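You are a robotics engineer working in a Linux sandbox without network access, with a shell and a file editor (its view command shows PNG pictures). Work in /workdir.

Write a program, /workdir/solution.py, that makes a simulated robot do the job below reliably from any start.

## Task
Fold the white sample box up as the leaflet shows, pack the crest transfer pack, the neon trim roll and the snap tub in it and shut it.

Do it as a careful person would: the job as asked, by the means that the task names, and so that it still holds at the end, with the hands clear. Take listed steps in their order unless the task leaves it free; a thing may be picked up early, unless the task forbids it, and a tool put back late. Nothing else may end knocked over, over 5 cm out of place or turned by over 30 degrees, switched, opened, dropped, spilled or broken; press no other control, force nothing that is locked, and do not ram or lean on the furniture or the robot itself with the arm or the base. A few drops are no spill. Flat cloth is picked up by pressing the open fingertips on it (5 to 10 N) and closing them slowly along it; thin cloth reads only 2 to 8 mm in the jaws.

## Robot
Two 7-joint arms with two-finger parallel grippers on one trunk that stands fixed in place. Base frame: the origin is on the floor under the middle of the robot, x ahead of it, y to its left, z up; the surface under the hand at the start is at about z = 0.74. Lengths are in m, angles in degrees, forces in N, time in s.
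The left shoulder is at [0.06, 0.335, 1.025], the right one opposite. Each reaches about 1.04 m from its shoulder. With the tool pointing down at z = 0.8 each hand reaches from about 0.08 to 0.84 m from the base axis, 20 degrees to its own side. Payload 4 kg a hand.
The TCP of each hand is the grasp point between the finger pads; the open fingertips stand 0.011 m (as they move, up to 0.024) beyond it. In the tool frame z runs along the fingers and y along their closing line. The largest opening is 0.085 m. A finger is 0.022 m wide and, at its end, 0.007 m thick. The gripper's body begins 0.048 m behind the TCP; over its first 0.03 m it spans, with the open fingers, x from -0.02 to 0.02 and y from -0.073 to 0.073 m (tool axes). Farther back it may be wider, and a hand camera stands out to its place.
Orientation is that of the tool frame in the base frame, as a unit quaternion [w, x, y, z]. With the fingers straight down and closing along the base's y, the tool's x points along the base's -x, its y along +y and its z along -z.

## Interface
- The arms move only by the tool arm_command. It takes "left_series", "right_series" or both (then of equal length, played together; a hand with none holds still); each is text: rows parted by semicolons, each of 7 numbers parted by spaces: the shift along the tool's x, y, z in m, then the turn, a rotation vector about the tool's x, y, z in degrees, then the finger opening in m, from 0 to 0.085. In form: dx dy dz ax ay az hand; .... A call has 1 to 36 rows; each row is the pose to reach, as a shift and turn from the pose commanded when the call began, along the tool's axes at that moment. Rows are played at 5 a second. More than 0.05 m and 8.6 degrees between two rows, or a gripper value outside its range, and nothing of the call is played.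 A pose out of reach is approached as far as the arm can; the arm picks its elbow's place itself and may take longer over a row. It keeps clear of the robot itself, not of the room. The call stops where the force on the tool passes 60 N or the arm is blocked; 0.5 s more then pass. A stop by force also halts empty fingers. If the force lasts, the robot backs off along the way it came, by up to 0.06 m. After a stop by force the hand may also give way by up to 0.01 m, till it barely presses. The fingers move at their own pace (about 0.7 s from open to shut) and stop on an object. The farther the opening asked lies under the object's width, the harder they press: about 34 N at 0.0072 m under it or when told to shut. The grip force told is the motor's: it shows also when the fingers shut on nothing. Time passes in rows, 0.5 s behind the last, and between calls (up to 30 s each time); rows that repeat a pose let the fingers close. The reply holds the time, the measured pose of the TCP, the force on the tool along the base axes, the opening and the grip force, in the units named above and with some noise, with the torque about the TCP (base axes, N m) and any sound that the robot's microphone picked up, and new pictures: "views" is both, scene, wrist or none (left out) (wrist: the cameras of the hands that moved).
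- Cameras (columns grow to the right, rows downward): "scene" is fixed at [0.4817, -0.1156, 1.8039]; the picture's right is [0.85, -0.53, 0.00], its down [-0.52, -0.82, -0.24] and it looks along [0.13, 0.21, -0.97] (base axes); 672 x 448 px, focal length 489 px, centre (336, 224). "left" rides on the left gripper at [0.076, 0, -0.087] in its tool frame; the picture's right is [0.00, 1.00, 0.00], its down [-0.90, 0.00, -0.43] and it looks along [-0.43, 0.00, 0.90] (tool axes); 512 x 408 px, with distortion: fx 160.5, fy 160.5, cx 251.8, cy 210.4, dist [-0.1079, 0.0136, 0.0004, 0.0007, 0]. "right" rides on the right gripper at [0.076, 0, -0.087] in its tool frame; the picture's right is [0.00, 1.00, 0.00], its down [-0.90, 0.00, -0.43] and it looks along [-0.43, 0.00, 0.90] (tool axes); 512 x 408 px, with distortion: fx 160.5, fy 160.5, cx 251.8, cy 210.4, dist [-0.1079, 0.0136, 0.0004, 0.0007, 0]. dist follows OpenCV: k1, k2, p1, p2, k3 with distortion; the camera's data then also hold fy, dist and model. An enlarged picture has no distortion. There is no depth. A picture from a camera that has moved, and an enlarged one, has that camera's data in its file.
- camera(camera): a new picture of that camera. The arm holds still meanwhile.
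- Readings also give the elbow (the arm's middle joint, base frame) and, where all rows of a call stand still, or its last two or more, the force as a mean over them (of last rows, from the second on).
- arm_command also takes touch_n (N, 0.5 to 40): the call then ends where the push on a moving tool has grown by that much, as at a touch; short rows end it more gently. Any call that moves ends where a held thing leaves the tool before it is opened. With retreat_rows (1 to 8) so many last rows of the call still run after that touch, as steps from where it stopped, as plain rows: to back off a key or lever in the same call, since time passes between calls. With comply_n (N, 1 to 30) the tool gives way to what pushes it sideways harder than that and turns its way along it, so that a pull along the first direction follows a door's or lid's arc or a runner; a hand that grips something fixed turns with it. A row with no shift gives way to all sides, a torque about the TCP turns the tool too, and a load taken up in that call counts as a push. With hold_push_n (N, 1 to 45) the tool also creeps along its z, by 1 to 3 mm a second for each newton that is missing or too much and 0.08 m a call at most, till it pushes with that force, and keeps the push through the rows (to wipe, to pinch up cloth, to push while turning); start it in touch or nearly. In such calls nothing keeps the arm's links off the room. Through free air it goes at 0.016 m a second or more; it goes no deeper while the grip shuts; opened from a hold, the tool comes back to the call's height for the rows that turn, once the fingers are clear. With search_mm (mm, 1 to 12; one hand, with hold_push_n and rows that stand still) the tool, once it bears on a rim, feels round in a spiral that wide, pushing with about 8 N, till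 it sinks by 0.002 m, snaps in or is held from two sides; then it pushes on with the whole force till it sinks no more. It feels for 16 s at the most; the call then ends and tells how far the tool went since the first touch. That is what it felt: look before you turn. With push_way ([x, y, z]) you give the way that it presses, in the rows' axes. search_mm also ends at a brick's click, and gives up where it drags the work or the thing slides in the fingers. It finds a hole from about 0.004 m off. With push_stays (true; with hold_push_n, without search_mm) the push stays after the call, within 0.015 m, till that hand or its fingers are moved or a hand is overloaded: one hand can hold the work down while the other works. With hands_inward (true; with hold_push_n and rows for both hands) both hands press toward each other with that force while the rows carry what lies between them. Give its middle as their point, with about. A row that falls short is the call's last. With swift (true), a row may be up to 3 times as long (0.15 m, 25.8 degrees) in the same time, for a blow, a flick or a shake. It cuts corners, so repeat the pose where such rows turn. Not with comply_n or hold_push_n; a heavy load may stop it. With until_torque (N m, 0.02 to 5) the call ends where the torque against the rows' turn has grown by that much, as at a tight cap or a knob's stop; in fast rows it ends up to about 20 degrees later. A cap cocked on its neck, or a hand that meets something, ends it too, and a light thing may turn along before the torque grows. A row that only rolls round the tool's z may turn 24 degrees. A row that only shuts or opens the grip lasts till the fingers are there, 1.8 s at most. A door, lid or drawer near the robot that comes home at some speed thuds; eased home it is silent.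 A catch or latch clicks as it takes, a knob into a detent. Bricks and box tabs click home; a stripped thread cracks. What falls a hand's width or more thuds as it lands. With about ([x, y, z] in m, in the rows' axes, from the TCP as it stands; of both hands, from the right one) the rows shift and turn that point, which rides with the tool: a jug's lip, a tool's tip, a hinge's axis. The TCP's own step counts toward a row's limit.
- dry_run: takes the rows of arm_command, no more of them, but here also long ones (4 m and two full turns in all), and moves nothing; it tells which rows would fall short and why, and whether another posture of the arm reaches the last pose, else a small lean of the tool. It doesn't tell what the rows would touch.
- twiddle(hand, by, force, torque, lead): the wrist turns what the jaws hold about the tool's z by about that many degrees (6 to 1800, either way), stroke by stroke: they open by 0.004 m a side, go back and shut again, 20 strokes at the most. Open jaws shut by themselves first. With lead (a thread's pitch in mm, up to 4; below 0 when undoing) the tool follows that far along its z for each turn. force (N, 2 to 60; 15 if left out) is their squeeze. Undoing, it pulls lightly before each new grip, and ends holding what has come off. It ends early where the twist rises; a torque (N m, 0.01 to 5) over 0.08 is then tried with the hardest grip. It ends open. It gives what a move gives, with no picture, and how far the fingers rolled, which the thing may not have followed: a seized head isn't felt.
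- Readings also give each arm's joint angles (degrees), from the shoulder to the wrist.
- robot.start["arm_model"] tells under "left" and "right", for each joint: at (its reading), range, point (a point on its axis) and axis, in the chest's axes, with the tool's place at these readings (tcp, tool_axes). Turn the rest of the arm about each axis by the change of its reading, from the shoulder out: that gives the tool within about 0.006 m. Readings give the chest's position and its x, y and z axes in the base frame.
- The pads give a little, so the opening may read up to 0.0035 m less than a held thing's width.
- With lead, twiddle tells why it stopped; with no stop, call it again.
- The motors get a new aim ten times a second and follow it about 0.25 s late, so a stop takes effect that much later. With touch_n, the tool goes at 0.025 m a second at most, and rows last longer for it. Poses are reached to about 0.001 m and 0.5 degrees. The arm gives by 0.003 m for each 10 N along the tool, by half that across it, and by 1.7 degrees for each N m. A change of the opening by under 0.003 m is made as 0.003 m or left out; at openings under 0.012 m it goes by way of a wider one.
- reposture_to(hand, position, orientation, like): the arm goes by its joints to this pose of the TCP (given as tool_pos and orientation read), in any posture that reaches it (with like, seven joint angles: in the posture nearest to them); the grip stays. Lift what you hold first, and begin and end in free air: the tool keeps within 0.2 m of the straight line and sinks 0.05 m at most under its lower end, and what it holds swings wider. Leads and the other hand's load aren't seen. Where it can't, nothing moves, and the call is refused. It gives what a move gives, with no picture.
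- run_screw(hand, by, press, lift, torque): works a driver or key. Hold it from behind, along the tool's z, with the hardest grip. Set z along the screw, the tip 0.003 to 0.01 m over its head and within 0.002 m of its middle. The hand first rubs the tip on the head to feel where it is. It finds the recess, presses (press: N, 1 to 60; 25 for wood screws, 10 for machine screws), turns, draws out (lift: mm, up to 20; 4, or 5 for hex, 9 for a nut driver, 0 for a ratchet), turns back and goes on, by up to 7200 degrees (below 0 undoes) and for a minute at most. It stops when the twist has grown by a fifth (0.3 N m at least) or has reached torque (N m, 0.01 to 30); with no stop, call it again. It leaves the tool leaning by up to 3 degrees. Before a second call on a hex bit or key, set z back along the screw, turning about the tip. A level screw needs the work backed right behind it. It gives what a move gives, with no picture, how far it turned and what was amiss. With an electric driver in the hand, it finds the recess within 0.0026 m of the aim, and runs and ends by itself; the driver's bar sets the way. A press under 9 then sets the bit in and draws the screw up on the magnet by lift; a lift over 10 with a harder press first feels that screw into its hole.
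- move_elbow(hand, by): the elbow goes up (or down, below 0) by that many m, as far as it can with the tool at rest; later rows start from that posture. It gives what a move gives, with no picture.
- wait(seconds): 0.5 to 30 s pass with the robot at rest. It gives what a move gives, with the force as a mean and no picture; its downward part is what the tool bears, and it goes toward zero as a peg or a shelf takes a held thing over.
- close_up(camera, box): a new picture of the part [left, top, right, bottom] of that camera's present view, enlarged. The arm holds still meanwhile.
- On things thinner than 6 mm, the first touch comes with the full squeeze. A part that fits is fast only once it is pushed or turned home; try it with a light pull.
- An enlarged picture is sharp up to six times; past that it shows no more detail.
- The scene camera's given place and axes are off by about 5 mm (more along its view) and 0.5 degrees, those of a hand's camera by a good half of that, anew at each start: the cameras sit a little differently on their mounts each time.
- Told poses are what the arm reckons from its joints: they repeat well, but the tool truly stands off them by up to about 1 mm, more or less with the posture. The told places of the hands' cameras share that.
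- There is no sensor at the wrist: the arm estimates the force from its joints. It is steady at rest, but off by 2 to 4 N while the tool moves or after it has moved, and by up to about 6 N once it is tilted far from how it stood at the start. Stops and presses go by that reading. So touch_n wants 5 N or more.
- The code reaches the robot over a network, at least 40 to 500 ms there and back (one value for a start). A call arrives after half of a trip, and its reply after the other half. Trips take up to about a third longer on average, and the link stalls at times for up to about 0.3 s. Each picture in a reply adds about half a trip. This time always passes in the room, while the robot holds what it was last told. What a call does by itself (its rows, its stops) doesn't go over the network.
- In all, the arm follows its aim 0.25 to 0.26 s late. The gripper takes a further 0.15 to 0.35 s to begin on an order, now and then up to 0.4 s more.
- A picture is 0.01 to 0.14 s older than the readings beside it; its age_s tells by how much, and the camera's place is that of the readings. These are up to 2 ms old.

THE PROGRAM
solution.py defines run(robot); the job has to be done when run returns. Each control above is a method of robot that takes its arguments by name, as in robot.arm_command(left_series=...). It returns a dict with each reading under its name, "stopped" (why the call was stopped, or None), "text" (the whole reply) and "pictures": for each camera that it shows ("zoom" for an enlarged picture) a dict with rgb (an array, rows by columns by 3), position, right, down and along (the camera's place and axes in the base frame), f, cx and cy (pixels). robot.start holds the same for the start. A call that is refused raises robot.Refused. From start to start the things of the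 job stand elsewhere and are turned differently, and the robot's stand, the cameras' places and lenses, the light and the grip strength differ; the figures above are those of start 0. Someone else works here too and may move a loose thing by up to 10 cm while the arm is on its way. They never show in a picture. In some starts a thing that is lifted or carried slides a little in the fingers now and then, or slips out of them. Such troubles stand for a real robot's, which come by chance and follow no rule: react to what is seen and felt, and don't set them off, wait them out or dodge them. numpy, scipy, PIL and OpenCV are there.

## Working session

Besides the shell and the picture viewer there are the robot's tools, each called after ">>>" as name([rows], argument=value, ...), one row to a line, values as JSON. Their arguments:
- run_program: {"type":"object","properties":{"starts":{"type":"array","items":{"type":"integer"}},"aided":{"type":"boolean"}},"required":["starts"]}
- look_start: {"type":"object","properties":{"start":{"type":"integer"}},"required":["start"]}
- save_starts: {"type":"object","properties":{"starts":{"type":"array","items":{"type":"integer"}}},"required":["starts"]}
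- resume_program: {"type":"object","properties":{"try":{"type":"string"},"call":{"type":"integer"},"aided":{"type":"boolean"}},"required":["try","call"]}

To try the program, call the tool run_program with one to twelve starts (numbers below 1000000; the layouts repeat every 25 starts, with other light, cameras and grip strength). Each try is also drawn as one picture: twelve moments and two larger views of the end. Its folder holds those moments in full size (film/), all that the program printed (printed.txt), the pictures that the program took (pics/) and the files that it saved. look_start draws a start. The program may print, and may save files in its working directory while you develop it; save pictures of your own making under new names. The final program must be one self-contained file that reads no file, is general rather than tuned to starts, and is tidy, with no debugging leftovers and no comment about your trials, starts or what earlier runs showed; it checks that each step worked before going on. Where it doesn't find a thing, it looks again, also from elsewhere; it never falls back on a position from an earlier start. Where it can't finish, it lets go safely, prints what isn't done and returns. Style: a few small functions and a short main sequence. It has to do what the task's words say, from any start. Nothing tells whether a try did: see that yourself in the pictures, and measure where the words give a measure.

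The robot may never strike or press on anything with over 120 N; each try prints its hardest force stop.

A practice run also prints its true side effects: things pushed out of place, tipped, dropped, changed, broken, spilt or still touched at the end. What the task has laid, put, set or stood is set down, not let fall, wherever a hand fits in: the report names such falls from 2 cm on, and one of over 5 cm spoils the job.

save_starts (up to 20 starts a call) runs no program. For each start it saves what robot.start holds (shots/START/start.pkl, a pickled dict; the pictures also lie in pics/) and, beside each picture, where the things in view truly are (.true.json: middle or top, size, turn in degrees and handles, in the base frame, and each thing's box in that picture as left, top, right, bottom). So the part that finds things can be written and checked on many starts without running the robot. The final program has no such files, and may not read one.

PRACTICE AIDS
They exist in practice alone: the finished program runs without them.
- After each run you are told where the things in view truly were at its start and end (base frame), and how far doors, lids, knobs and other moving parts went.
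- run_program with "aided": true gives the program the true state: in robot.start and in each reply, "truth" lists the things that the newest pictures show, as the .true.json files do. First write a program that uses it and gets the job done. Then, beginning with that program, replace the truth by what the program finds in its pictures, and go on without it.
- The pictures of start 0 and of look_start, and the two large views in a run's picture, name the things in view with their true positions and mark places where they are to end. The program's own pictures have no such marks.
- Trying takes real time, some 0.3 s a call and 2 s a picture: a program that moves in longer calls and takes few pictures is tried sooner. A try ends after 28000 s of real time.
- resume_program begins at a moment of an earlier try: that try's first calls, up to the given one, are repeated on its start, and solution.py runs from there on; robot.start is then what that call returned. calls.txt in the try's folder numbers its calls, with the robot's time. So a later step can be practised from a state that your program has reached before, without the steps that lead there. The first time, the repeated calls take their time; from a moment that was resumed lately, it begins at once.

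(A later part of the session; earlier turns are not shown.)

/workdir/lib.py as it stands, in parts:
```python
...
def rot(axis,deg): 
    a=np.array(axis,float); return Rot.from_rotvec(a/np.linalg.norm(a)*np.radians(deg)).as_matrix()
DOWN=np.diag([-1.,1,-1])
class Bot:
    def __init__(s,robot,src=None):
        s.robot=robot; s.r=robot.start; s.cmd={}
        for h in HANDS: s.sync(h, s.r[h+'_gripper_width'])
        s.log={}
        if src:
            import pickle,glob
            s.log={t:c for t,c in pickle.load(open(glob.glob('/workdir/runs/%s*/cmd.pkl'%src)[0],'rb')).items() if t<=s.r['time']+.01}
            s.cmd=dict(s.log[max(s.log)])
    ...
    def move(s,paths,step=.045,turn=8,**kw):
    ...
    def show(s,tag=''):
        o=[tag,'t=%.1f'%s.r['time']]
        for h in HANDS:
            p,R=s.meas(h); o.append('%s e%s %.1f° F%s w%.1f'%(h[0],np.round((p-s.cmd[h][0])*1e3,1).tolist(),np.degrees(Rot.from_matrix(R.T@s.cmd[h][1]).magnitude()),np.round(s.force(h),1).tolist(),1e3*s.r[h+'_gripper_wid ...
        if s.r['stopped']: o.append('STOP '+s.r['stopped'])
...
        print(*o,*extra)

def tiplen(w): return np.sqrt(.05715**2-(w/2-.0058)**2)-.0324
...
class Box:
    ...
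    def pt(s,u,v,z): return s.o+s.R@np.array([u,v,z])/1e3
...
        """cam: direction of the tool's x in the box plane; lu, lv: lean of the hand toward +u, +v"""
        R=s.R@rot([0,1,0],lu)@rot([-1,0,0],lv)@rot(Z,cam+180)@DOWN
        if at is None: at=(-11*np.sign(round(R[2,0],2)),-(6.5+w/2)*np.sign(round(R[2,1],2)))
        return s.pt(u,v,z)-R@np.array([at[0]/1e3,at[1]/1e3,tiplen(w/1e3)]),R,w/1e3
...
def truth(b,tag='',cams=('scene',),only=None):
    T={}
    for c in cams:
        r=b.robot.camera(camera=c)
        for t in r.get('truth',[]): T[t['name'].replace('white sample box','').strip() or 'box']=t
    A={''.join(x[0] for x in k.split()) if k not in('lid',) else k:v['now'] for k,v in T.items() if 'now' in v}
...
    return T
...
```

```bash
cd /workdir
cat > solution.py <<'E'
import os,sys
sys.path.insert(0,'/workdir')
from lib import *
def run(robot):
    b=Bot(robot,'012')
    B=Box(.573,-.058,5)
    def C(u,z): return B.pose(u,-25,z,cam=0,lv=-7,w=40,at=(-11,0))
    def arc(a,r=38):
        t=np.radians(a)
        if a<=90: return C(86.5+47*np.cos(t)+1.5*np.sin(t),1.5+47*np.sin(t)-1.5*np.cos(t)-(47-r)*1)
        return C(86.5+r*np.cos(t)+1.5*np.sin(t),1.5+r*np.sin(t)-1.5*np.cos(t))
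    b.move({'right':[C(140,24)]})
    for top,dwell in ((155,7),(165,7),(175,7)):
        aa=list(range(40,top,14))+[top]*2
        b.move({'right':[arc(a) for a in aa]}); 
        b.r=robot.wait(seconds=dwell); b.show(top)
        truth(b,'held %d'%dwell)
        b.move({'right':[arc(a) for a in aa[::-1][2:]]+[C(135,24)]*2}); truth(b,'rest')
E
```

```text
(no output)
```

>>> resume_program(try="runs/012_start13", call=29, aided=true)

```text
start 13: the program ran to its end; ended at 100 s after 16 calls; force stops 0; side effects: sample box is still touched; picture: runs/016_start13/film.png
truly, at the start (base frame, m): white sample box middle [0.614, -0.073, 0.741], turned 20.0 degrees; crest transfer pack middle [0.612, 0.337, 0.751], turned 166.0 degrees; white sample box inside top [0.614, -0.071, 0.743], turned 20.0 degrees; neon trim roll middle [0.753, -0.322, 0.752], turned 47.0 degrees; snap tub middle [0.895, -0.268, 0.755], turned -104.0 degrees; white sample box left front ear middle [0.548, -0.212, 0.741], turned to -0.0 degrees (shut 90.0, open 0.0); white sample box inner wall middle [0.67, -0.223, 0.741], turned to 0.0 degrees (shut 90.0, open 0.0); white sample box wall top middle [0.66, -0.198, 0.741], turned to -0.0 degrees (shut 90.0, open 0.0); white sample box front wall middle [0.651, -0.172, 0.741], turned to -0.0 degrees (shut 90.0, open 0.0); white sample box lid middle [0.543, 0.121, 0.741], turned to -0.0 degrees (shut 90.0, open 0.0); white sample box lid flap middle [0.51, 0.211, 0.741], turned to 0.0 degrees (shut 90.0, open 0.0); white sample box left lid wing middle [0.448, 0.089, 0.741], turned to 0.0 degrees (shut 90.0, open 0.0); white sample box left side middle [0.511, -0.111, 0.741], turned to 0.0 degrees (shut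 90.0, open 0.0); white sample box right lid wing middle [0.636, 0.158, 0.741], turned to 0.0 degrees (shut 90.0, open 0.0); white sample box back wall middle [0.578, 0.026, 0.741], turned to -0.0 degrees (shut 90.0, open 0.0); white sample box left back ear middle [0.474, -0.012, 0.741], turned to 0.0 degrees (shut 90.0, open 0.0)
truly, at the end (base frame, m): white sample box middle [0.574, -0.058, 0.741], turned 5.0 degrees; crest transfer pack middle [0.612, 0.337, 0.751], turned 166.0 degrees; white sample box inside top [0.573, -0.057, 0.743], turned 5.0 degrees; neon trim roll middle [0.753, -0.322, 0.752], turned 47.0 degrees; snap tub middle [0.895, -0.268, 0.755], turned -104.0 degrees; white sample box right side middle [0.658, -0.051, 0.766], turned to 94.6 degrees (shut 90.0, open 0.0); white sample box back wall middle [0.565, 0.047, 0.742], turned to 0.0 degrees (shut 90.0, open 0.0); white sample box right front ear middle [0.685, -0.15, 0.767], turned to -40.1 degrees (shut 90.0, open 0.0); white sample box left side middle [0.463, -0.068, 0.742], turned to 0.0 degrees (shut 90.0, open 0.0); white sample box right back ear middle [0.667, 0.049, 0.767], turned to -40.1 degrees (shut 90.0, open 0.0); white sample box left back ear middle [0.455, 0.037, 0.742], turned to 0.0 degrees (shut 90.0, open 0.0); white sample box front wall middle [0.583, -0.164, 0.741], turned to -0.0 degrees (shut 90.0, open 0.0); white sample box wall top middle [0.585, -0.191, 0.742], turned to 0.0 degrees (shut 90.0, open 0.0); white sample box lid middle [0.556, 0.147, 0.742], turned to -0.0 degrees (shut 90.0, open 0.0); white sample box left front ear middle [0.473, -0.175, 0.742], turned to 0.0 degrees (shut 90.0, open 0.0); white sample box inner wall middle [0.587,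 -0.218, 0.742], turned to -0.0 degrees (shut 90.0, open 0.0)
truly, parts that move: white sample box left front ear turns from 90 (shut) to 0 (open) degrees: -0 at the start, -0 to -0 on the way, 0 at the end; white sample box inner wall turns from 90 (shut) to 0 (open) degrees: 0 at the start, 0 to 0 on the way, -0 at the end; white sample box wall top turns from 90 (shut) to 0 (open) degrees: -0 at the start, -0 to -0 on the way, 0 at the end; white sample box front wall turns from 90 (shut) to 0 (open) degrees: -0 at the start, -0 to -0 on the way, -0 at the end; white sample box lid turns from 90 (shut) to 0 (open) degrees: -0 at the start, -0 to -0 on the way, -0 at the end; white sample box lid flap turns from 90 (shut) to 0 (open) degrees: 0 at the start, 0 to 0 on the way, 0 at the end; white sample box left lid wing turns from 90 (shut) to 0 (open) degrees: 0 at the start, 0 to 0 on the way, 0 at the end; white sample box left side turns from 90 (shut) to 0 (open) degrees: 0 at the start, 0 to 0 on the way, 0 at the end
155 t=67.5 l e[1.5, -3.7, 20.2] 1.4° F[-5.3, 4.7, 33.9] w0.0 r e[4.7, -0.4, 7.1] 0.9° F[7.4, 1.2, 8.2] w40.3
   > held 7 rbe=-18.5 rfe=-18.6 rs=142.8 [([0.573, -0.058, 0.741], 5.0, 0)]
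   > rest rbe=-6.3 rfe=-6.3 rs=84.2 [([0.573, -0.058, 0.741], 5.0, 0)]
165 t=81.8 l e[1.7, -3.8, 20.2] 1.4° F[-4.8, 4.4, 33.7] w0.0 r e[5.5, -3.9, 8.8] 0.9° F[6.1, -2.3, 12.0] w41.6
   > held 7 rbe=-31.6 rfe=-31.6 rs=147.6 [([0.573, -0.058, 0.741], 5.0, 0)]
   > rest rbe=-14.3 rfe=-14.3 rs=87.8 [([0.573, -0.058, 0.741], 5.0, 0)]
175 t=96.3 l e[2.1, -3.7, 20.0] 1.4° F[-4.4, 4.2, 33.5] w0.0 r e[4.0, -3.8, 8.0] 0.8° F[5.4, -4.0, 10.8] w41.6
   > held 7 rbe=-72.5 rfe=-72.6 rs=158.9 [([0.574, -0.058, 0.741], 5.0, 0)]
   > rest rbe=-40.1 rfe=-40.1 rs=94.6 [([0.574, -0.058, 0.741], 5.0, 0)]
```

```bash
cd /workdir
python3 - <<'E'
s=open('/workdir/lib.py').read()
s=s.replace("s.robot=robot; s.r=robot.start; s.cmd={}","s.robot=robot; s.r=robot.start; s.cmd={}")
open('/workdir/lib.py','w').write(s)
E
cat > steps.py <<'E'
from lib import *
U=np.array([1.,0,0]); V=np.array([0,1.,0])
def mark(b,name): print('== MARK',name,'t=%.1f'%b.r['time'])
def see(b,tag=''):
    T=truth(b,tag)
    if 'box' not in T: return None
    c=np.array(T['box']['centre'][:2]); yaw=T['box']['yaw']
    for k in ('lid','back wall','front wall'):
        if k in T and k=='lid' and abs(T.get('back wall',{'now':0})['now'])<1:
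            d=np.array(T[k]['pivot'][:2])-c; yaw=(yaw+np.degrees(np.arctan2(-d[0],d[1])))/2
    return Box(c[0],c[1],yaw)
def slide(b,B,G):
    L=dict(cam=0,lv=10); R=dict(cam=0,lv=-10)
    def both(B,z): return {'left':[B.pose(30,250,z,**L)],'right':[B.pose(0,-105,z,**R)]}
    y0=np.degrees(np.arctan2(B.R[1,0],B.R[0,0]))
    b.move(both(B,60)); b.move(both(B,8)); b.move(both(B,-5),step=.007)
    P={'left':[],'right':[]}
    for k in np.linspace(0,1.1,6)[1:]:
        C=Box(B.o[0]+(G[0]-B.o[0])*k,B.o[1]+(G[1]-B.o[1])*k,y0*(1-k))
        for h in P: P[h]+=both(C,-5)[h]
    b.move(P,step=.02); b.move(both(C,60))
def hold(b,B,h,u,v,lv,depth=17):
    H=dict(cam=0,lv=lv,at=(0,0))
    b.move({h:[B.pose(u,v,90,**H),B.pose(u,v,12,**H),B.pose(u,v,3,**H),B.pose(u,v,-depth,**H),B.pose(u,v,-depth,**H)]}); b.show('hold')
def unhold(b,B,h,u,v,lv):
    H=dict(cam=0,lv=lv,at=(0,0))
    b.move({h:[B.pose(u,v,8,**H),B.pose(u,v,90,**H)]})
def blade(B,o,e,t,out,z,cam,yaw=0,roll=0,w=40):
    """x-face of both fingers; reference: outer bottom corner of finger 2 (at -t)"""
    R0=rot(Z,cam+180)@DOWN
    R=rot(np.cross(e,t),yaw)@rot(np.cross(t,Z),roll)@R0
    at=R0.T@(-11*e-(w/2+6.5)*t)/1e3+[0,0,tiplen(w/1e3)]
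    p=B.pt(*(o+out*e-(w/2+6.5)*t+z*Z))
    return p-B.R@R@at,B.R@R,w/1e3
def edge_arc(r,a,pre,d):
    a=np.radians(a); return (r-pre)*np.cos(a)+1.5*np.sin(a),1.5+(r-pre)*np.sin(a)-1.5*np.cos(a)-d
def fold(b,B,h,o,e,t,r,cam,top,on_table=True,pre=8,dwell=7,verbose=False,back=True):
    o=np.array(o,float)
    K=lambda out,z,yaw=0,roll=0: blade(B,o,e,t,out,z,cam,yaw,roll)
    if on_table:
        b.move({h:[K(r+20,90,10),K(r+20,10,10),K(r+20,-5,10),K(r+20,-5,10)]})
        b.move({h:[K(r+9.2-pre,-6,10)]*2},step=.005)
        path=[K(r+9.2-pre,-6,10,x) for x in (3,5,7,7)]+[K(r+k*9.2-pre,-6,10*k,7) for k in (.5,0,-.3,-.3)]
        d,yaw,roll=9,-3,7
    else:
        b.move({h:[K(r+15,90),K(r+15,-14),K(r+15,-14)]})
        b.move({h:[K(r-pre,-14)]*2},step=.005)
        path=[]; d,yaw,roll=14,0,0
    da=4*48.5/r
    for a in np.arange(2*da,90.1,da):
        k=np.clip((a-50)/40,0,1)
        path.append(K(*edge_arc(r,a,pre*(1-k)+1.5*k,d*(1-k)+9*k),yaw*(1-k),roll*(1-k)))
    b.move({h:path})
    if verbose: b.show('up'); truth(b)
    if top>90:
        over=[K(*edge_arc(r-10,a,0,0)) for a in np.linspace(90,top,7)[1:]]
        b.move({h:over+over[-1:]}); b.r=b.robot.wait(seconds=dwell); b.show('over'); truth(b,'held')
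        b.move({h:over[::-1][1::2]+[K(0,r-8),K(30,r-8),K(30,90)]})
    elif back:
        b.move({h:[K(*edge_arc(r,a,0,12)) for a in (80,70,60,50,40)]+[K(r,r*.6),K(r,r+30)]})
def ear(b,B,h,su,sv,top,dwell=7):
    """su: +1 far side; sv: -1 front"""
    def K(a,z=20,r=43):
        t=np.radians(a); d=np.array([-su*np.sin(t),sv*np.cos(t)]); n=np.array([su*np.cos(t),sv*np.sin(t)])
        cam=-su*sv*(180-top)*np.clip((a-30)/90,0,1)
        x=np.array([np.cos(np.radians(cam)),np.sin(np.radians(cam))]); y=np.array([-x[1],x[0]])
        c=np.array([su*90,sv*78.2])+r*d+n*(1.5+max(11*abs(n@x)+6.5*abs(n@y),8*abs(n@x)+14*abs(n@y)))
        return B.pose(c[0],c[1],z,cam=cam,at=(0,0))
    aa=np.linspace(-15,top,15)
    b.move({h:[K(-15,90)]*2+[K(a) for a in aa]+[K(top)]}); b.r=b.robot.wait(seconds=dwell); b.show('ear'); truth(b,'held')
    b.move({h:[K(a) for a in np.linspace(top,65,5)[1:]]+[K(65,90)]})
E
cat > solution.py <<'E'
import os,sys
sys.path.insert(0,'/workdir')
from steps import *
def run(robot):
    b=Bot(robot)
    B=see(b)
    for i in range(3):
        slide(b,B,(.55,-.06)); B=see(b,'slid')
        if np.hypot(*(B.o[:2]-(.55,-.06)))<.006 and abs(B.R[1,0])<.02: break
    mark(b,'placed')
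    hold(b,B,'left',0,35,30); B=see(b)
    fold(b,B,'right',(86.5,-30,0),U,V,48.5,0,155); see(b,'far')
    fold(b,B,'right',(-86.5,-30,0),-U,V,48.5,0,155,on_table=False); B=see(b,'near')
    mark(b,'sides')
    ear(b,B,'right',1,-1,145); ear(b,B,'right',-1,-1,145); B=see(b,'front ears')
    mark(b,'front ears')
    b.move({'right':[B.pose(0,-110,100,lv=-30)]})
    unhold(b,B,'left',0,35,30); b.move({'left':[B.pose(0,130,100)]})
    hold(b,B,'right',0,-30,-30,8)
    ear(b,B,'left',1,1,150); ear(b,B,'left',-1,1,150); B=see(b,'back ears')
    b.move({'left':[B.pose(0,110,100,lv=30)]})
    unhold(b,B,'right',0,-30,-30); b.move({'right':[B.pose(0,-190,100,cam=-90,w=40)]})
    hold(b,B,'left',0,45,30); B=see(b)
    mark(b,'ears')
E
```

```text
(no output)
```

>>> resume_program(try="runs/007_start13", call=12, aided=true)

```text
start 13: the program ran to its end; ended at 185 s after 64 calls; force stops 0; side effects: sample box is still touched; picture: runs/017_start13/film.png
truly, at the start (base frame, m): white sample box middle [0.614, -0.073, 0.741], turned 20.0 degrees; crest transfer pack middle [0.612, 0.337, 0.751], turned 166.0 degrees; white sample box inside top [0.614, -0.071, 0.743], turned 20.0 degrees; neon trim roll middle [0.753, -0.322, 0.752], turned 47.0 degrees; snap tub middle [0.895, -0.268, 0.755], turned -104.0 degrees; white sample box left front ear middle [0.548, -0.212, 0.741], turned to -0.0 degrees (shut 90.0, open 0.0); white sample box inner wall middle [0.67, -0.223, 0.741], turned to 0.0 degrees (shut 90.0, open 0.0); white sample box wall top middle [0.66, -0.198, 0.741], turned to -0.0 degrees (shut 90.0, open 0.0); white sample box front wall middle [0.651, -0.172, 0.741], turned to -0.0 degrees (shut 90.0, open 0.0);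 white sample box lid middle [0.543, 0.121, 0.741], turned to -0.0 degrees (shut 90.0, open 0.0); white sample box lid flap middle [0.51, 0.211, 0.741], turned to 0.0 degrees (shut 90.0, open 0.0); white sample box left lid wing middle [0.448, 0.089, 0.741], turned to 0.0 degrees (shut 90.0, open 0.0); white sample box left side middle [0.511, -0.111, 0.741], turned to 0.0 degrees (shut 90.0, open 0.0); white sample box right lid wing middle [0.636, 0.158, 0.741], turned to 0.0 degrees (shut 90.0, open 0.0); white sample box back wall middle [0.578, 0.026, 0.741], turned to -0.0 degrees (shut 90.0, open 0.0); white sample box left back ear middle [0.474, -0.012, 0.741], turned to 0.0 degrees (shut 90.0, open 0.0)
truly, at the end (base frame, m): white sample box middle [0.56, -0.064, 0.741], turned 1.0 degrees; crest transfer pack middle [0.612, 0.337, 0.751], turned 166.0 degrees; white sample box inside top [0.56, -0.062, 0.743], turned 1.0 degrees; neon trim roll middle [0.753, -0.322, 0.752], turned 47.0 degrees; snap tub middle [0.895, -0.268, 0.755], turned -104.0 degrees; white sample box back wall middle [0.559, 0.042, 0.742], turned to 0.0 degrees (shut 90.0, open 0.0); white sample box left back ear middle [0.496, 0.014, 0.769], turned to 89.7 degrees (shut 90.0, open 0.0); white sample box right back ear middle [0.624, 0.015, 0.771], turned to 90.0 degrees (shut 90.0, open 0.0); white sample box left side middle [0.47, -0.065, 0.765], turned to 82.3 degrees (shut 90.0, open 0.0); white sample box right side middle [0.652, -0.063, 0.765], turned to 77.4 degrees (shut 90.0, open 0.0); white sample box inner wall middle [0.562, -0.224, 0.742], turned to -0.0 degrees (shut 90.0, open 0.0); white sample box wall top middle [0.562, -0.197, 0.742], turned to 0.1 degrees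 (shut 90.0, open 0.0); white sample box front wall middle [0.561, -0.169, 0.742], turned to 0.0 degrees (shut 90.0, open 0.0); white sample box left front ear middle [0.5, -0.144, 0.769], turned to 86.9 degrees (shut 90.0, open 0.0); white sample box right front ear middle [0.624, -0.143, 0.771], turned to 86.8 degrees (shut 90.0, open 0.0); white sample box lid middle [0.558, 0.143, 0.742], turned to -0.0 degrees (shut 90.0, open 0.0)
truly, parts that move: white sample box left front ear turns from 90 (shut) to 0 (open) degrees: -0 at the start, -23.5 to 147.2 on the way, 86.9 at the end; white sample box inner wall turns from 90 (shut) to 0 (open) degrees: 0 at the start, 0 to 0 on the way, -0 at the end; white sample box wall top turns from 90 (shut) to 0 (open) degrees: -0 at the start, -0 to 0.1 on the way, 0.1 at the end; white sample box front wall turns from 90 (shut) to 0 (open) degrees: -0 at the start, -0 to -0 on the way, 0 at the end; white sample box lid turns from 90 (shut) to 0 (open) degrees: -0 at the start, -0 to -0 on the way, -0 at the end; white sample box lid flap turns from 90 (shut) to 0 (open) degrees: 0 at the start, 0 to 0 on the way, 0 at the end; white sample box left lid wing turns from 90 (shut) to 0 (open) degrees: 0 at the start, 0 to 0.1 on the way, 0.1 at the end; white sample box left side turns from 90 (shut) to 0 (open) degrees: 0 at the start, -0.1 to 144.6 on the way, 82.3 at the end
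   >   [([0.571, -0.055, 0.742], 6.0, 0)]
   > slid  [([0.558, -0.06, 0.742], 2.0, 0)]
   > slid  [([0.556, -0.06, 0.742], 1.0, 0)]
   > slid  [([0.554, -0.06, 0.742], 1.0, 0)]
== MARK placed t=54.3
hold t=57.4 l e[1.1, -2.4, 20.1] 1.1° F[-7.7, 6.9, 35.3] w0.0 r e[-0.2, 0.6, 0.3] 0.3° F[-0.7, 0.3, -0.3] w0.0
   >   [([0.555, -0.061, 0.741], 1.0, 0)]
over t=78.7 l e[1.6, -3.9, 20.3] 1.5° F[-5.7, 4.1, 34.2] w0.0 r e[3.4, 0.5, 6.8] 0.7° F[4.8, -0.5, 8.9] w40.3
   > held rbe=-16.1 rfe=-16.1 rs=141.9 [([0.555, -0.063, 0.741], 0.0, 0)]
   > far rbe=-3.5 rfe=-3.6 rs=83.7 [([0.555, -0.063, 0.741], 0.0, 0)]
over t=102.3 l e[5.8, -4.2, 20.2] 1.8° F[0.1, 1.3, 30.8] w0.0 r e[-0.6, 0.2, 3.6] 0.2° F[-5.5, -0.3, 10.4] w40.3
   > held lbe=-23.5 lfe=-23.5 ls=144.6 rbe=-3.5 rfe=-3.6 rs=83.6 [([0.56, -0.063, 0.741], 1.0, 0)]
   > near lbe=-9.7 lfe=-9.7 ls=85.3 rbe=-3.5 rfe=-3.6 rs=83.6 [([0.56, -0.063, 0.741], 1.0, 0)]
== MARK sides t=104.8
ear t=118.4 l e[5.9, -4.3, 20.2] 1.8° F[0.1, 1.2, 31.1] w0.0 r e[-0.0, 0.3, -0.2] 0.1° F[-2.3, -0.5, 0.7] w0.0
   > held lbe=-9.7 lfe=-9.7 ls=85.3 rbe=-3.5 rfe=147.0 rs=80.2 [([0.56, -0.063, 0.741], 1.0, 0)]
ear t=133.6 l e[6.0, -4.4, 20.2] 1.8° F[0.2, 1.1, 31.2] w0.0 r e[0.3, 0.1, -0.6] 0.3° F[0.7, -2.1, -0.5] w0.0
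   > held lbe=-9.7 lfe=147.0 ls=83.7 rbe=-3.5 rfe=86.8 rs=80.2 [([0.56, -0.063, 0.741], 1.0, 0)]
   > front ears lbe=-9.7 lfe=87.0 ls=82.7 rbe=-3.5 rfe=86.8 rs=80.2 [([0.56, -0.063, 0.741], 1.0, 0)]
== MARK front ears t=136.0
hold t=143.2 l e[-0.3, -0.3, -0.3] 0.5° F[2.5, 0.1, 0.8] w0.0 r e[1.3, 0.8, 10.4] 0.6° F[-4.8, -1.8, 20.1] w0.0
ear t=156.8 l e[0.9, -0.3, -0.1] 0.2° F[0.0, 0.1, 0.6] w0.0 r e[1.5, 0.9, 10.4] 0.6° F[-4.4, -1.7, 20.0] w0.0
   > held lbe=-9.7 lfe=87.0 ls=82.7 rbe=151.6 rfe=86.8 rs=77.5 [([0.559, -0.062, 0.741], 1.0, 0)]
ear t=172.0 l e[0.9, -0.5, -0.1] 0.1° F[2.9, 1.1, 0.5] w0.0 r e[1.7, 1.1, 10.4] 0.6° F[-4.0, -1.5, 19.8] w0.0
   > held lbe=151.4 lfe=87.0 ls=82.6 rbe=90.0 rfe=86.8 rs=77.4 [([0.559, -0.062, 0.741], 1.0, 0)]
   > back ears lbe=89.7 lfe=87.0 ls=82.3 rbe=90.0 rfe=86.8 rs=77.4 [([0.559, -0.062, 0.741], 1.0, 0)]
hold t=184.6 l e[2.1, -1.8, 20.2] 1.3° F[-8.6, 8.5, 36.6] w0.0 r e[-0.5, 0.7, 0.2] 0.2° F[-0.7, 0.4, -0.7] w39.9
   >  lbe=89.7 lfe=86.9 ls=82.3 rbe=90.0 rfe=86.8 rs=77.4 [([0.56, -0.064, 0.741], 1.0, 0)]
== MARK ears t=184.6
```

```bash
cd /workdir; echo ------; cat lib.py; echo ------; cat steps.py; echo ------; cat solution.py; ls runs
```

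```text
------
import numpy as np, time
from scipy.spatial.transform import Rotation as Rot, Slerp
np.set_printoptions(precision=4, suppress=True, linewidth=160)
HANDS=('left','right')
def quat_R(q): return Rot.from_quat([q[1],q[2],q[3],q[0]]).as_matrix()
def R_quat(R):
    x,y,z,w=Rot.from_matrix(R).as_quat(); return [float(w),float(x),float(y),float(z)]
def rot(axis,deg): 
    a=np.array(axis,float); return Rot.from_rotvec(a/np.linalg.norm(a)*np.radians(deg)).as_matrix()
DOWN=np.diag([-1.,1,-1])
class Bot:
    def __init__(s,robot,src=None):
        s.robot=robot; s.r=robot.start; s.cmd={}
        for h in HANDS: s.sync(h, s.r[h+'_gripper_width'])
        s.log={}
        if src:
            import pickle,glob
            s.log={t:c for t,c in pickle.load(open(glob.glob('/workdir/runs/%s*/cmd.pkl'%src)[0],'rb')).items() if t<=s.r['time']+.01}
            s.cmd=dict(s.log[max(s.log)])
    def save(s):
        import pickle
        s.log[s.r['time']]=dict(s.cmd); pickle.dump(s.log,open('cmd.pkl','wb'))
    def meas(s,h): return np.array(s.r[h+'_tool_pos']),quat_R(s.r[h+'_orientation'])
    def sync(s,h,w=None):
        p,R=s.meas(h); s.cmd[h]=(p,R,min(max(s.cmd[h][2] if w is None else w,0),.085))
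    def force(s,h): return np.array(s.r[h+'_contact_force'])
    def play(s,rows,**kw):
        a={}
        for h,rr in rows.items():
            p0,R0,_=s.cmd[h]
            a[h+'_series']='; '.join(' '.join('%.5f'%x for x in [*(R0.T@(p-p0)),*Rot.from_matrix(R0.T@R).as_rotvec(degrees=True),w]) for p,R,w in rr)
        s.r=s.robot.arm_command(**a,**kw)
        for h,rr in rows.items():
            s.cmd[h]=rr[-1]
            if s.r['stopped']: s.sync(h)
        s.save()
        return s.r
    def move(s,paths,step=.045,turn=8,**kw):
        n=max(len(p) for p in paths.values()); rows={h:[] for h in paths}; last={h:s.cmd[h] for h in paths}
        for i in range(n):
            tg={h:paths[h][min(i,len(paths[h])-1)] for h in paths}
            k=max(max(np.linalg.norm(tg[h][0]-last[h][0])/step,np.degrees(Rot.from_matrix(last[h][1].T@tg[h][1]).magnitude())/turn) for h in paths)
            k=max(1,int(np.ceil(k-1e-6)))
            for h in paths:
                rv=Rot.from_matrix(last[h][1].T@tg[h][1]).as_rotvec()
                for j in range(1,k+1):
                    rows[h].append((last[h][0]+(tg[h][0]-last[h][0])*j/k,last[h][1]@Rot.from_rotvec(rv*j/k).as_matrix(),tg[h][2]))
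                last[h]=tg[h]
        N=len(next(iter(rows.values())))
        for i in range(0,N,36):
            r=s.play({h:rr[i:i+36] for h,rr in rows.items()},**kw)
            if r['stopped']: break
        return r
    def show(s,tag=''):
        o=[tag,'t=%.1f'%s.r['time']]
        for h in HANDS:
            p,R=s.meas(h); o.append('%s e%s %.1f° F%s w%.1f'%(h[0],np.round((p-s.cmd[h][0])*1e3,1).tolist(),np.degrees(Rot.from_matrix(R.T@s.cmd[h][1]).magnitude()),np.round(s.force(h),1).tolist(),1e3*s.r[h+'_gripper_width']))
        if s.r['stopped']: o.append('STOP '+s.r['stopped'])
        extra=[l for l in s.r['text'].split('\n') if ':' not in l or any(k in l for k in ('sound','click','hear'))]
        print(*o,*extra)

def tiplen(w): return np.sqrt(.05715**2-(w/2-.0058)**2)-.0324
Z=np.array([0,0,1.])
class Box:
    def __init__(s,x,y,yaw,z=.740): s.o=np.array([x,y,z]); s.R=rot(Z,yaw)
    def pt(s,u,v,z): return s.o+s.R@np.array([u,v,z])/1e3
    def pose(s,u,v,z,cam=0,lu=0,lv=0,w=0,at=None):
        """cam: direction of the tool's x in the box plane; lu, lv: lean of the hand toward +u, +v"""
        R=s.R@rot([0,1,0],lu)@rot([-1,0,0],lv)@rot(Z,cam+180)@DOWN
        if at is None: at=(-11*np.sign(round(R[2,0],2)),-(6.5+w/2)*np.sign(round(R[2,1],2)))
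        return s.pt(u,v,z)-R@np.array([at[0]/1e3,at[1]/1e3,tiplen(w/1e3)]),R,w/1e3
    def loc(s,p): return s.R.T@(np.array(p)-s.o)*1e3
def truth(b,tag='',cams=('scene',),only=None):
    T={}
    for c in cams:
        r=b.robot.camera(camera=c)
        for t in r.get('truth',[]): T[t['name'].replace('white sample box','').strip() or 'box']=t
    A={''.join(x[0] for x in k.split()) if k not in('lid',) else k:v['now'] for k,v in T.items() if 'now' in v}
    print('   >',tag,' '.join('%s=%.1f'%(k,A[k]) for k in sorted(A) if abs(A[k])>.25),[(T['box']['centre'],T['box']['yaw'],T['box']['tilt']) if 'box' in T else None])
    return T
def true_box(T):
    t=T['box']; return Box(t['centre'][0],t['centre'][1],t['yaw'])
def home(b):
    R=rot(Z,180)@DOWN
    for h,sg in (('left',1),('right',-1)):
        b.r=b.robot.reposture_to(hand=h,position=[.5,.3*sg,1.0],orientation=R_quat(R),like=[-15,30,-40,85,20,72,-25]); b.sync(h,.085)
    b.show('home'); print(b.r['left_joint angles'],b.r['right_joint angles'])
------
from lib import *
U=np.array([1.,0,0]); V=np.array([0,1.,0])
def mark(b,name): print('== MARK',name,'t=%.1f'%b.r['time'])
def see(b,tag=''):
    T=truth(b,tag)
    if 'box' not in T: return None
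    c=np.array(T['box']['centre'][:2]); yaw=T['box']['yaw']
    for k in ('lid','back wall','front wall'):
        if k in T and k=='lid' and abs(T.get('back wall',{'now':0})['now'])<1:
            d=np.array(T[k]['pivot'][:2])-c; yaw=(yaw+np.degrees(np.arctan2(-d[0],d[1])))/2
    return Box(c[0],c[1],yaw)
def slide(b,B,G):
    L=dict(cam=0,lv=10); R=dict(cam=0,lv=-10)
    def both(B,z): return {'left':[B.pose(30,250,z,**L)],'right':[B.pose(0,-105,z,**R)]}
    y0=np.degrees(np.arctan2(B.R[1,0],B.R[0,0]))
    b.move(both(B,60)); b.move(both(B,8)); b.move(both(B,-5),step=.007)
    P={'left':[],'right':[]}
    for k in np.linspace(0,1.1,6)[1:]:
        C=Box(B.o[0]+(G[0]-B.o[0])*k,B.o[1]+(G[1]-B.o[1])*k,y0*(1-k))
        for h in P: P[h]+=both(C,-5)[h]
    b.move(P,step=.02); b.move(both(C,60))
def hold(b,B,h,u,v,lv,depth=17):
    H=dict(cam=0,lv=lv,at=(0,0))
    b.move({h:[B.pose(u,v,90,**H),B.pose(u,v,12,**H),B.pose(u,v,3,**H),B.pose(u,v,-depth,**H),B.pose(u,v,-depth,**H)]}); b.show('hold')
def unhold(b,B,h,u,v,lv):
    H=dict(cam=0,lv=lv,at=(0,0))
    b.move({h:[B.pose(u,v,8,**H),B.pose(u,v,90,**H)]})
def blade(B,o,e,t,out,z,cam,yaw=0,roll=0,w=40):
    """x-face of both fingers; reference: outer bottom corner of finger 2 (at -t)"""
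    R0=rot(Z,cam+180)@DOWN
    R=rot(np.cross(e,t),yaw)@rot(np.cross(t,Z),roll)@R0
    at=R0.T@(-11*e-(w/2+6.5)*t)/1e3+[0,0,tiplen(w/1e3)]
    p=B.pt(*(o+out*e-(w/2+6.5)*t+z*Z))
    return p-B.R@R@at,B.R@R,w/1e3
def edge_arc(r,a,pre,d):
    a=np.radians(a); return (r-pre)*np.cos(a)+1.5*np.sin(a),1.5+(r-pre)*np.sin(a)-1.5*np.cos(a)-d
def fold(b,B,h,o,e,t,r,cam,top,on_table=True,pre=8,dwell=7,verbose=False,back=True):
    o=np.array(o,float)
    K=lambda out,z,yaw=0,roll=0: blade(B,o,e,t,out,z,cam,yaw,roll)
    if on_table:
        b.move({h:[K(r+20,90,10),K(r+20,10,10),K(r+20,-5,10),K(r+20,-5,10)]})
        b.move({h:[K(r+9.2-pre,-6,10)]*2},step=.005)
        path=[K(r+9.2-pre,-6,10,x) for x in (3,5,7,7)]+[K(r+k*9.2-pre,-6,10*k,7) for k in (.5,0,-.3,-.3)]
        d,yaw,roll=9,-3,7
    else:
        b.move({h:[K(r+15,90),K(r+15,-14),K(r+15,-14)]})
        b.move({h:[K(r-pre,-14)]*2},step=.005)
        path=[]; d,yaw,roll=14,0,0
    da=4*48.5/r
    for a in np.arange(2*da,90.1,da):
        k=np.clip((a-50)/40,0,1)
        path.append(K(*edge_arc(r,a,pre*(1-k)+1.5*k,d*(1-k)+9*k),yaw*(1-k),roll*(1-k)))
    b.move({h:path})
    if verbose: b.show('up'); truth(b)
    if top>90:
        over=[K(*edge_arc(r-10,a,0,0)) for a in np.linspace(90,top,7)[1:]]
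        b.move({h:over+over[-1:]}); b.r=b.robot.wait(seconds=dwell); b.show('over'); truth(b,'held')
        b.move({h:over[::-1][1::2]+[K(0,r-8),K(30,r-8),K(30,90)]})
    elif back:
        b.move({h:[K(*edge_arc(r,a,0,12)) for a in (80,70,60,50,40)]+[K(r,r*.6),K(r,r+30)]})
def ear(b,B,h,su,sv,top,dwell=7):
    """su: +1 far side; sv: -1 front"""
    def K(a,z=20,r=43):
        t=np.radians(a); d=np.array([-su*np.sin(t),sv*np.cos(t)]); n=np.array([su*np.cos(t),sv*np.sin(t)])
        cam=-su*sv*(180-top)*np.clip((a-30)/90,0,1)
        x=np.array([np.cos(np.radians(cam)),np.sin(np.radians(cam))]); y=np.array([-x[1],x[0]])
        c=np.array([su*90,sv*78.2])+r*d+n*(1.5+max(11*abs(n@x)+6.5*abs(n@y),8*abs(n@x)+14*abs(n@y)))
        return B.pose(c[0],c[1],z,cam=cam,at=(0,0))
    aa=np.linspace(-15,top,15)
    b.move({h:[K(-15,90)]*2+[K(a) for a in aa]+[K(top)]}); b.r=b.robot.wait(seconds=dwell); b.show('ear'); truth(b,'held')
    b.move({h:[K(a) for a in np.linspace(top,65,5)[1:]]+[K(65,90)]})
------
import os,sys
sys.path.insert(0,'/workdir')
from steps import *
def run(robot):
    b=Bot(robot)
    B=see(b)
    for i in range(3):
        slide(b,B,(.55,-.06)); B=see(b,'slid')
        if np.hypot(*(B.o[:2]-(.55,-.06)))<.006 and abs(B.R[1,0])<.02: break
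    mark(b,'placed')
    hold(b,B,'left',0,35,30); B=see(b)
    fold(b,B,'right',(86.5,-30,0),U,V,48.5,0,155); see(b,'far')
    fold(b,B,'right',(-86.5,-30,0),-U,V,48.5,0,155,on_table=False); B=see(b,'near')
    mark(b,'sides')
    ear(b,B,'right',1,-1,145); ear(b,B,'right',-1,-1,145); B=see(b,'front ears')
    mark(b,'front ears')
    b.move({'right':[B.pose(0,-110,100,lv=-30)]})
    unhold(b,B,'left',0,35,30); b.move({'left':[B.pose(0,130,100)]})
    hold(b,B,'right',0,-30,-30,8)
    ear(b,B,'left',1,1,150); ear(b,B,'left',-1,1,150); B=see(b,'back ears')
    b.move({'left':[B.pose(0,110,100,lv=30)]})
    unhold(b,B,'right',0,-30,-30); b.move({'right':[B.pose(0,-190,100,cam=-90,w=40)]})
    hold(b,B,'left',0,45,30); B=see(b)
    mark(b,'ears')
002_start0
003_start5
004_start4
005_start0
006_start4
007_start13
008_start13
009_start13
010_start13
011_start13
012_start13
013_start13
014_start13
015_start13
016_start13
017_start13
```

```bash
cd /workdir; tail -5 runs/017_start13/calls.txt; head -3 runs/017_start13/calls.txt; ls runs/017_start13 runs/017_start13/pics | head -60; ls start0 start0/pics
```

```text
72 177.1 s arm_command
73 179.2 s arm_command
74 182.4 s arm_command
75 184.6 s arm_command
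76 184.8 s camera
1 9.1 s reposture_to
2 18.4 s reposture_to
3 18.6 s camera
runs/017_start13:
calls.txt
cmd.pkl
film
film.png
pics
printed.txt
solution.py

runs/017_start13/pics:
019_scene.json
019_scene.png
026_scene.json
026_scene.png
033_scene.json
033_scene.png
040_scene.json
040_scene.png
042_scene.json
042_scene.png
050_scene.json
050_scene.png
052_scene.json
052_scene.png
060_scene.json
060_scene.png
062_scene.json
062_scene.png
067_scene.json
067_scene.png
073_scene.json
073_scene.png
075_scene.json
075_scene.png
083_scene.json
083_scene.png
088_scene.json
088_scene.png
090_scene.json
090_scene.png
096_scene.json
096_scene.png
start0:
pics

start0/pics:
000_left.json
000_left.png
000_right.json
000_right.png
000_scene.json
000_scene.png
```

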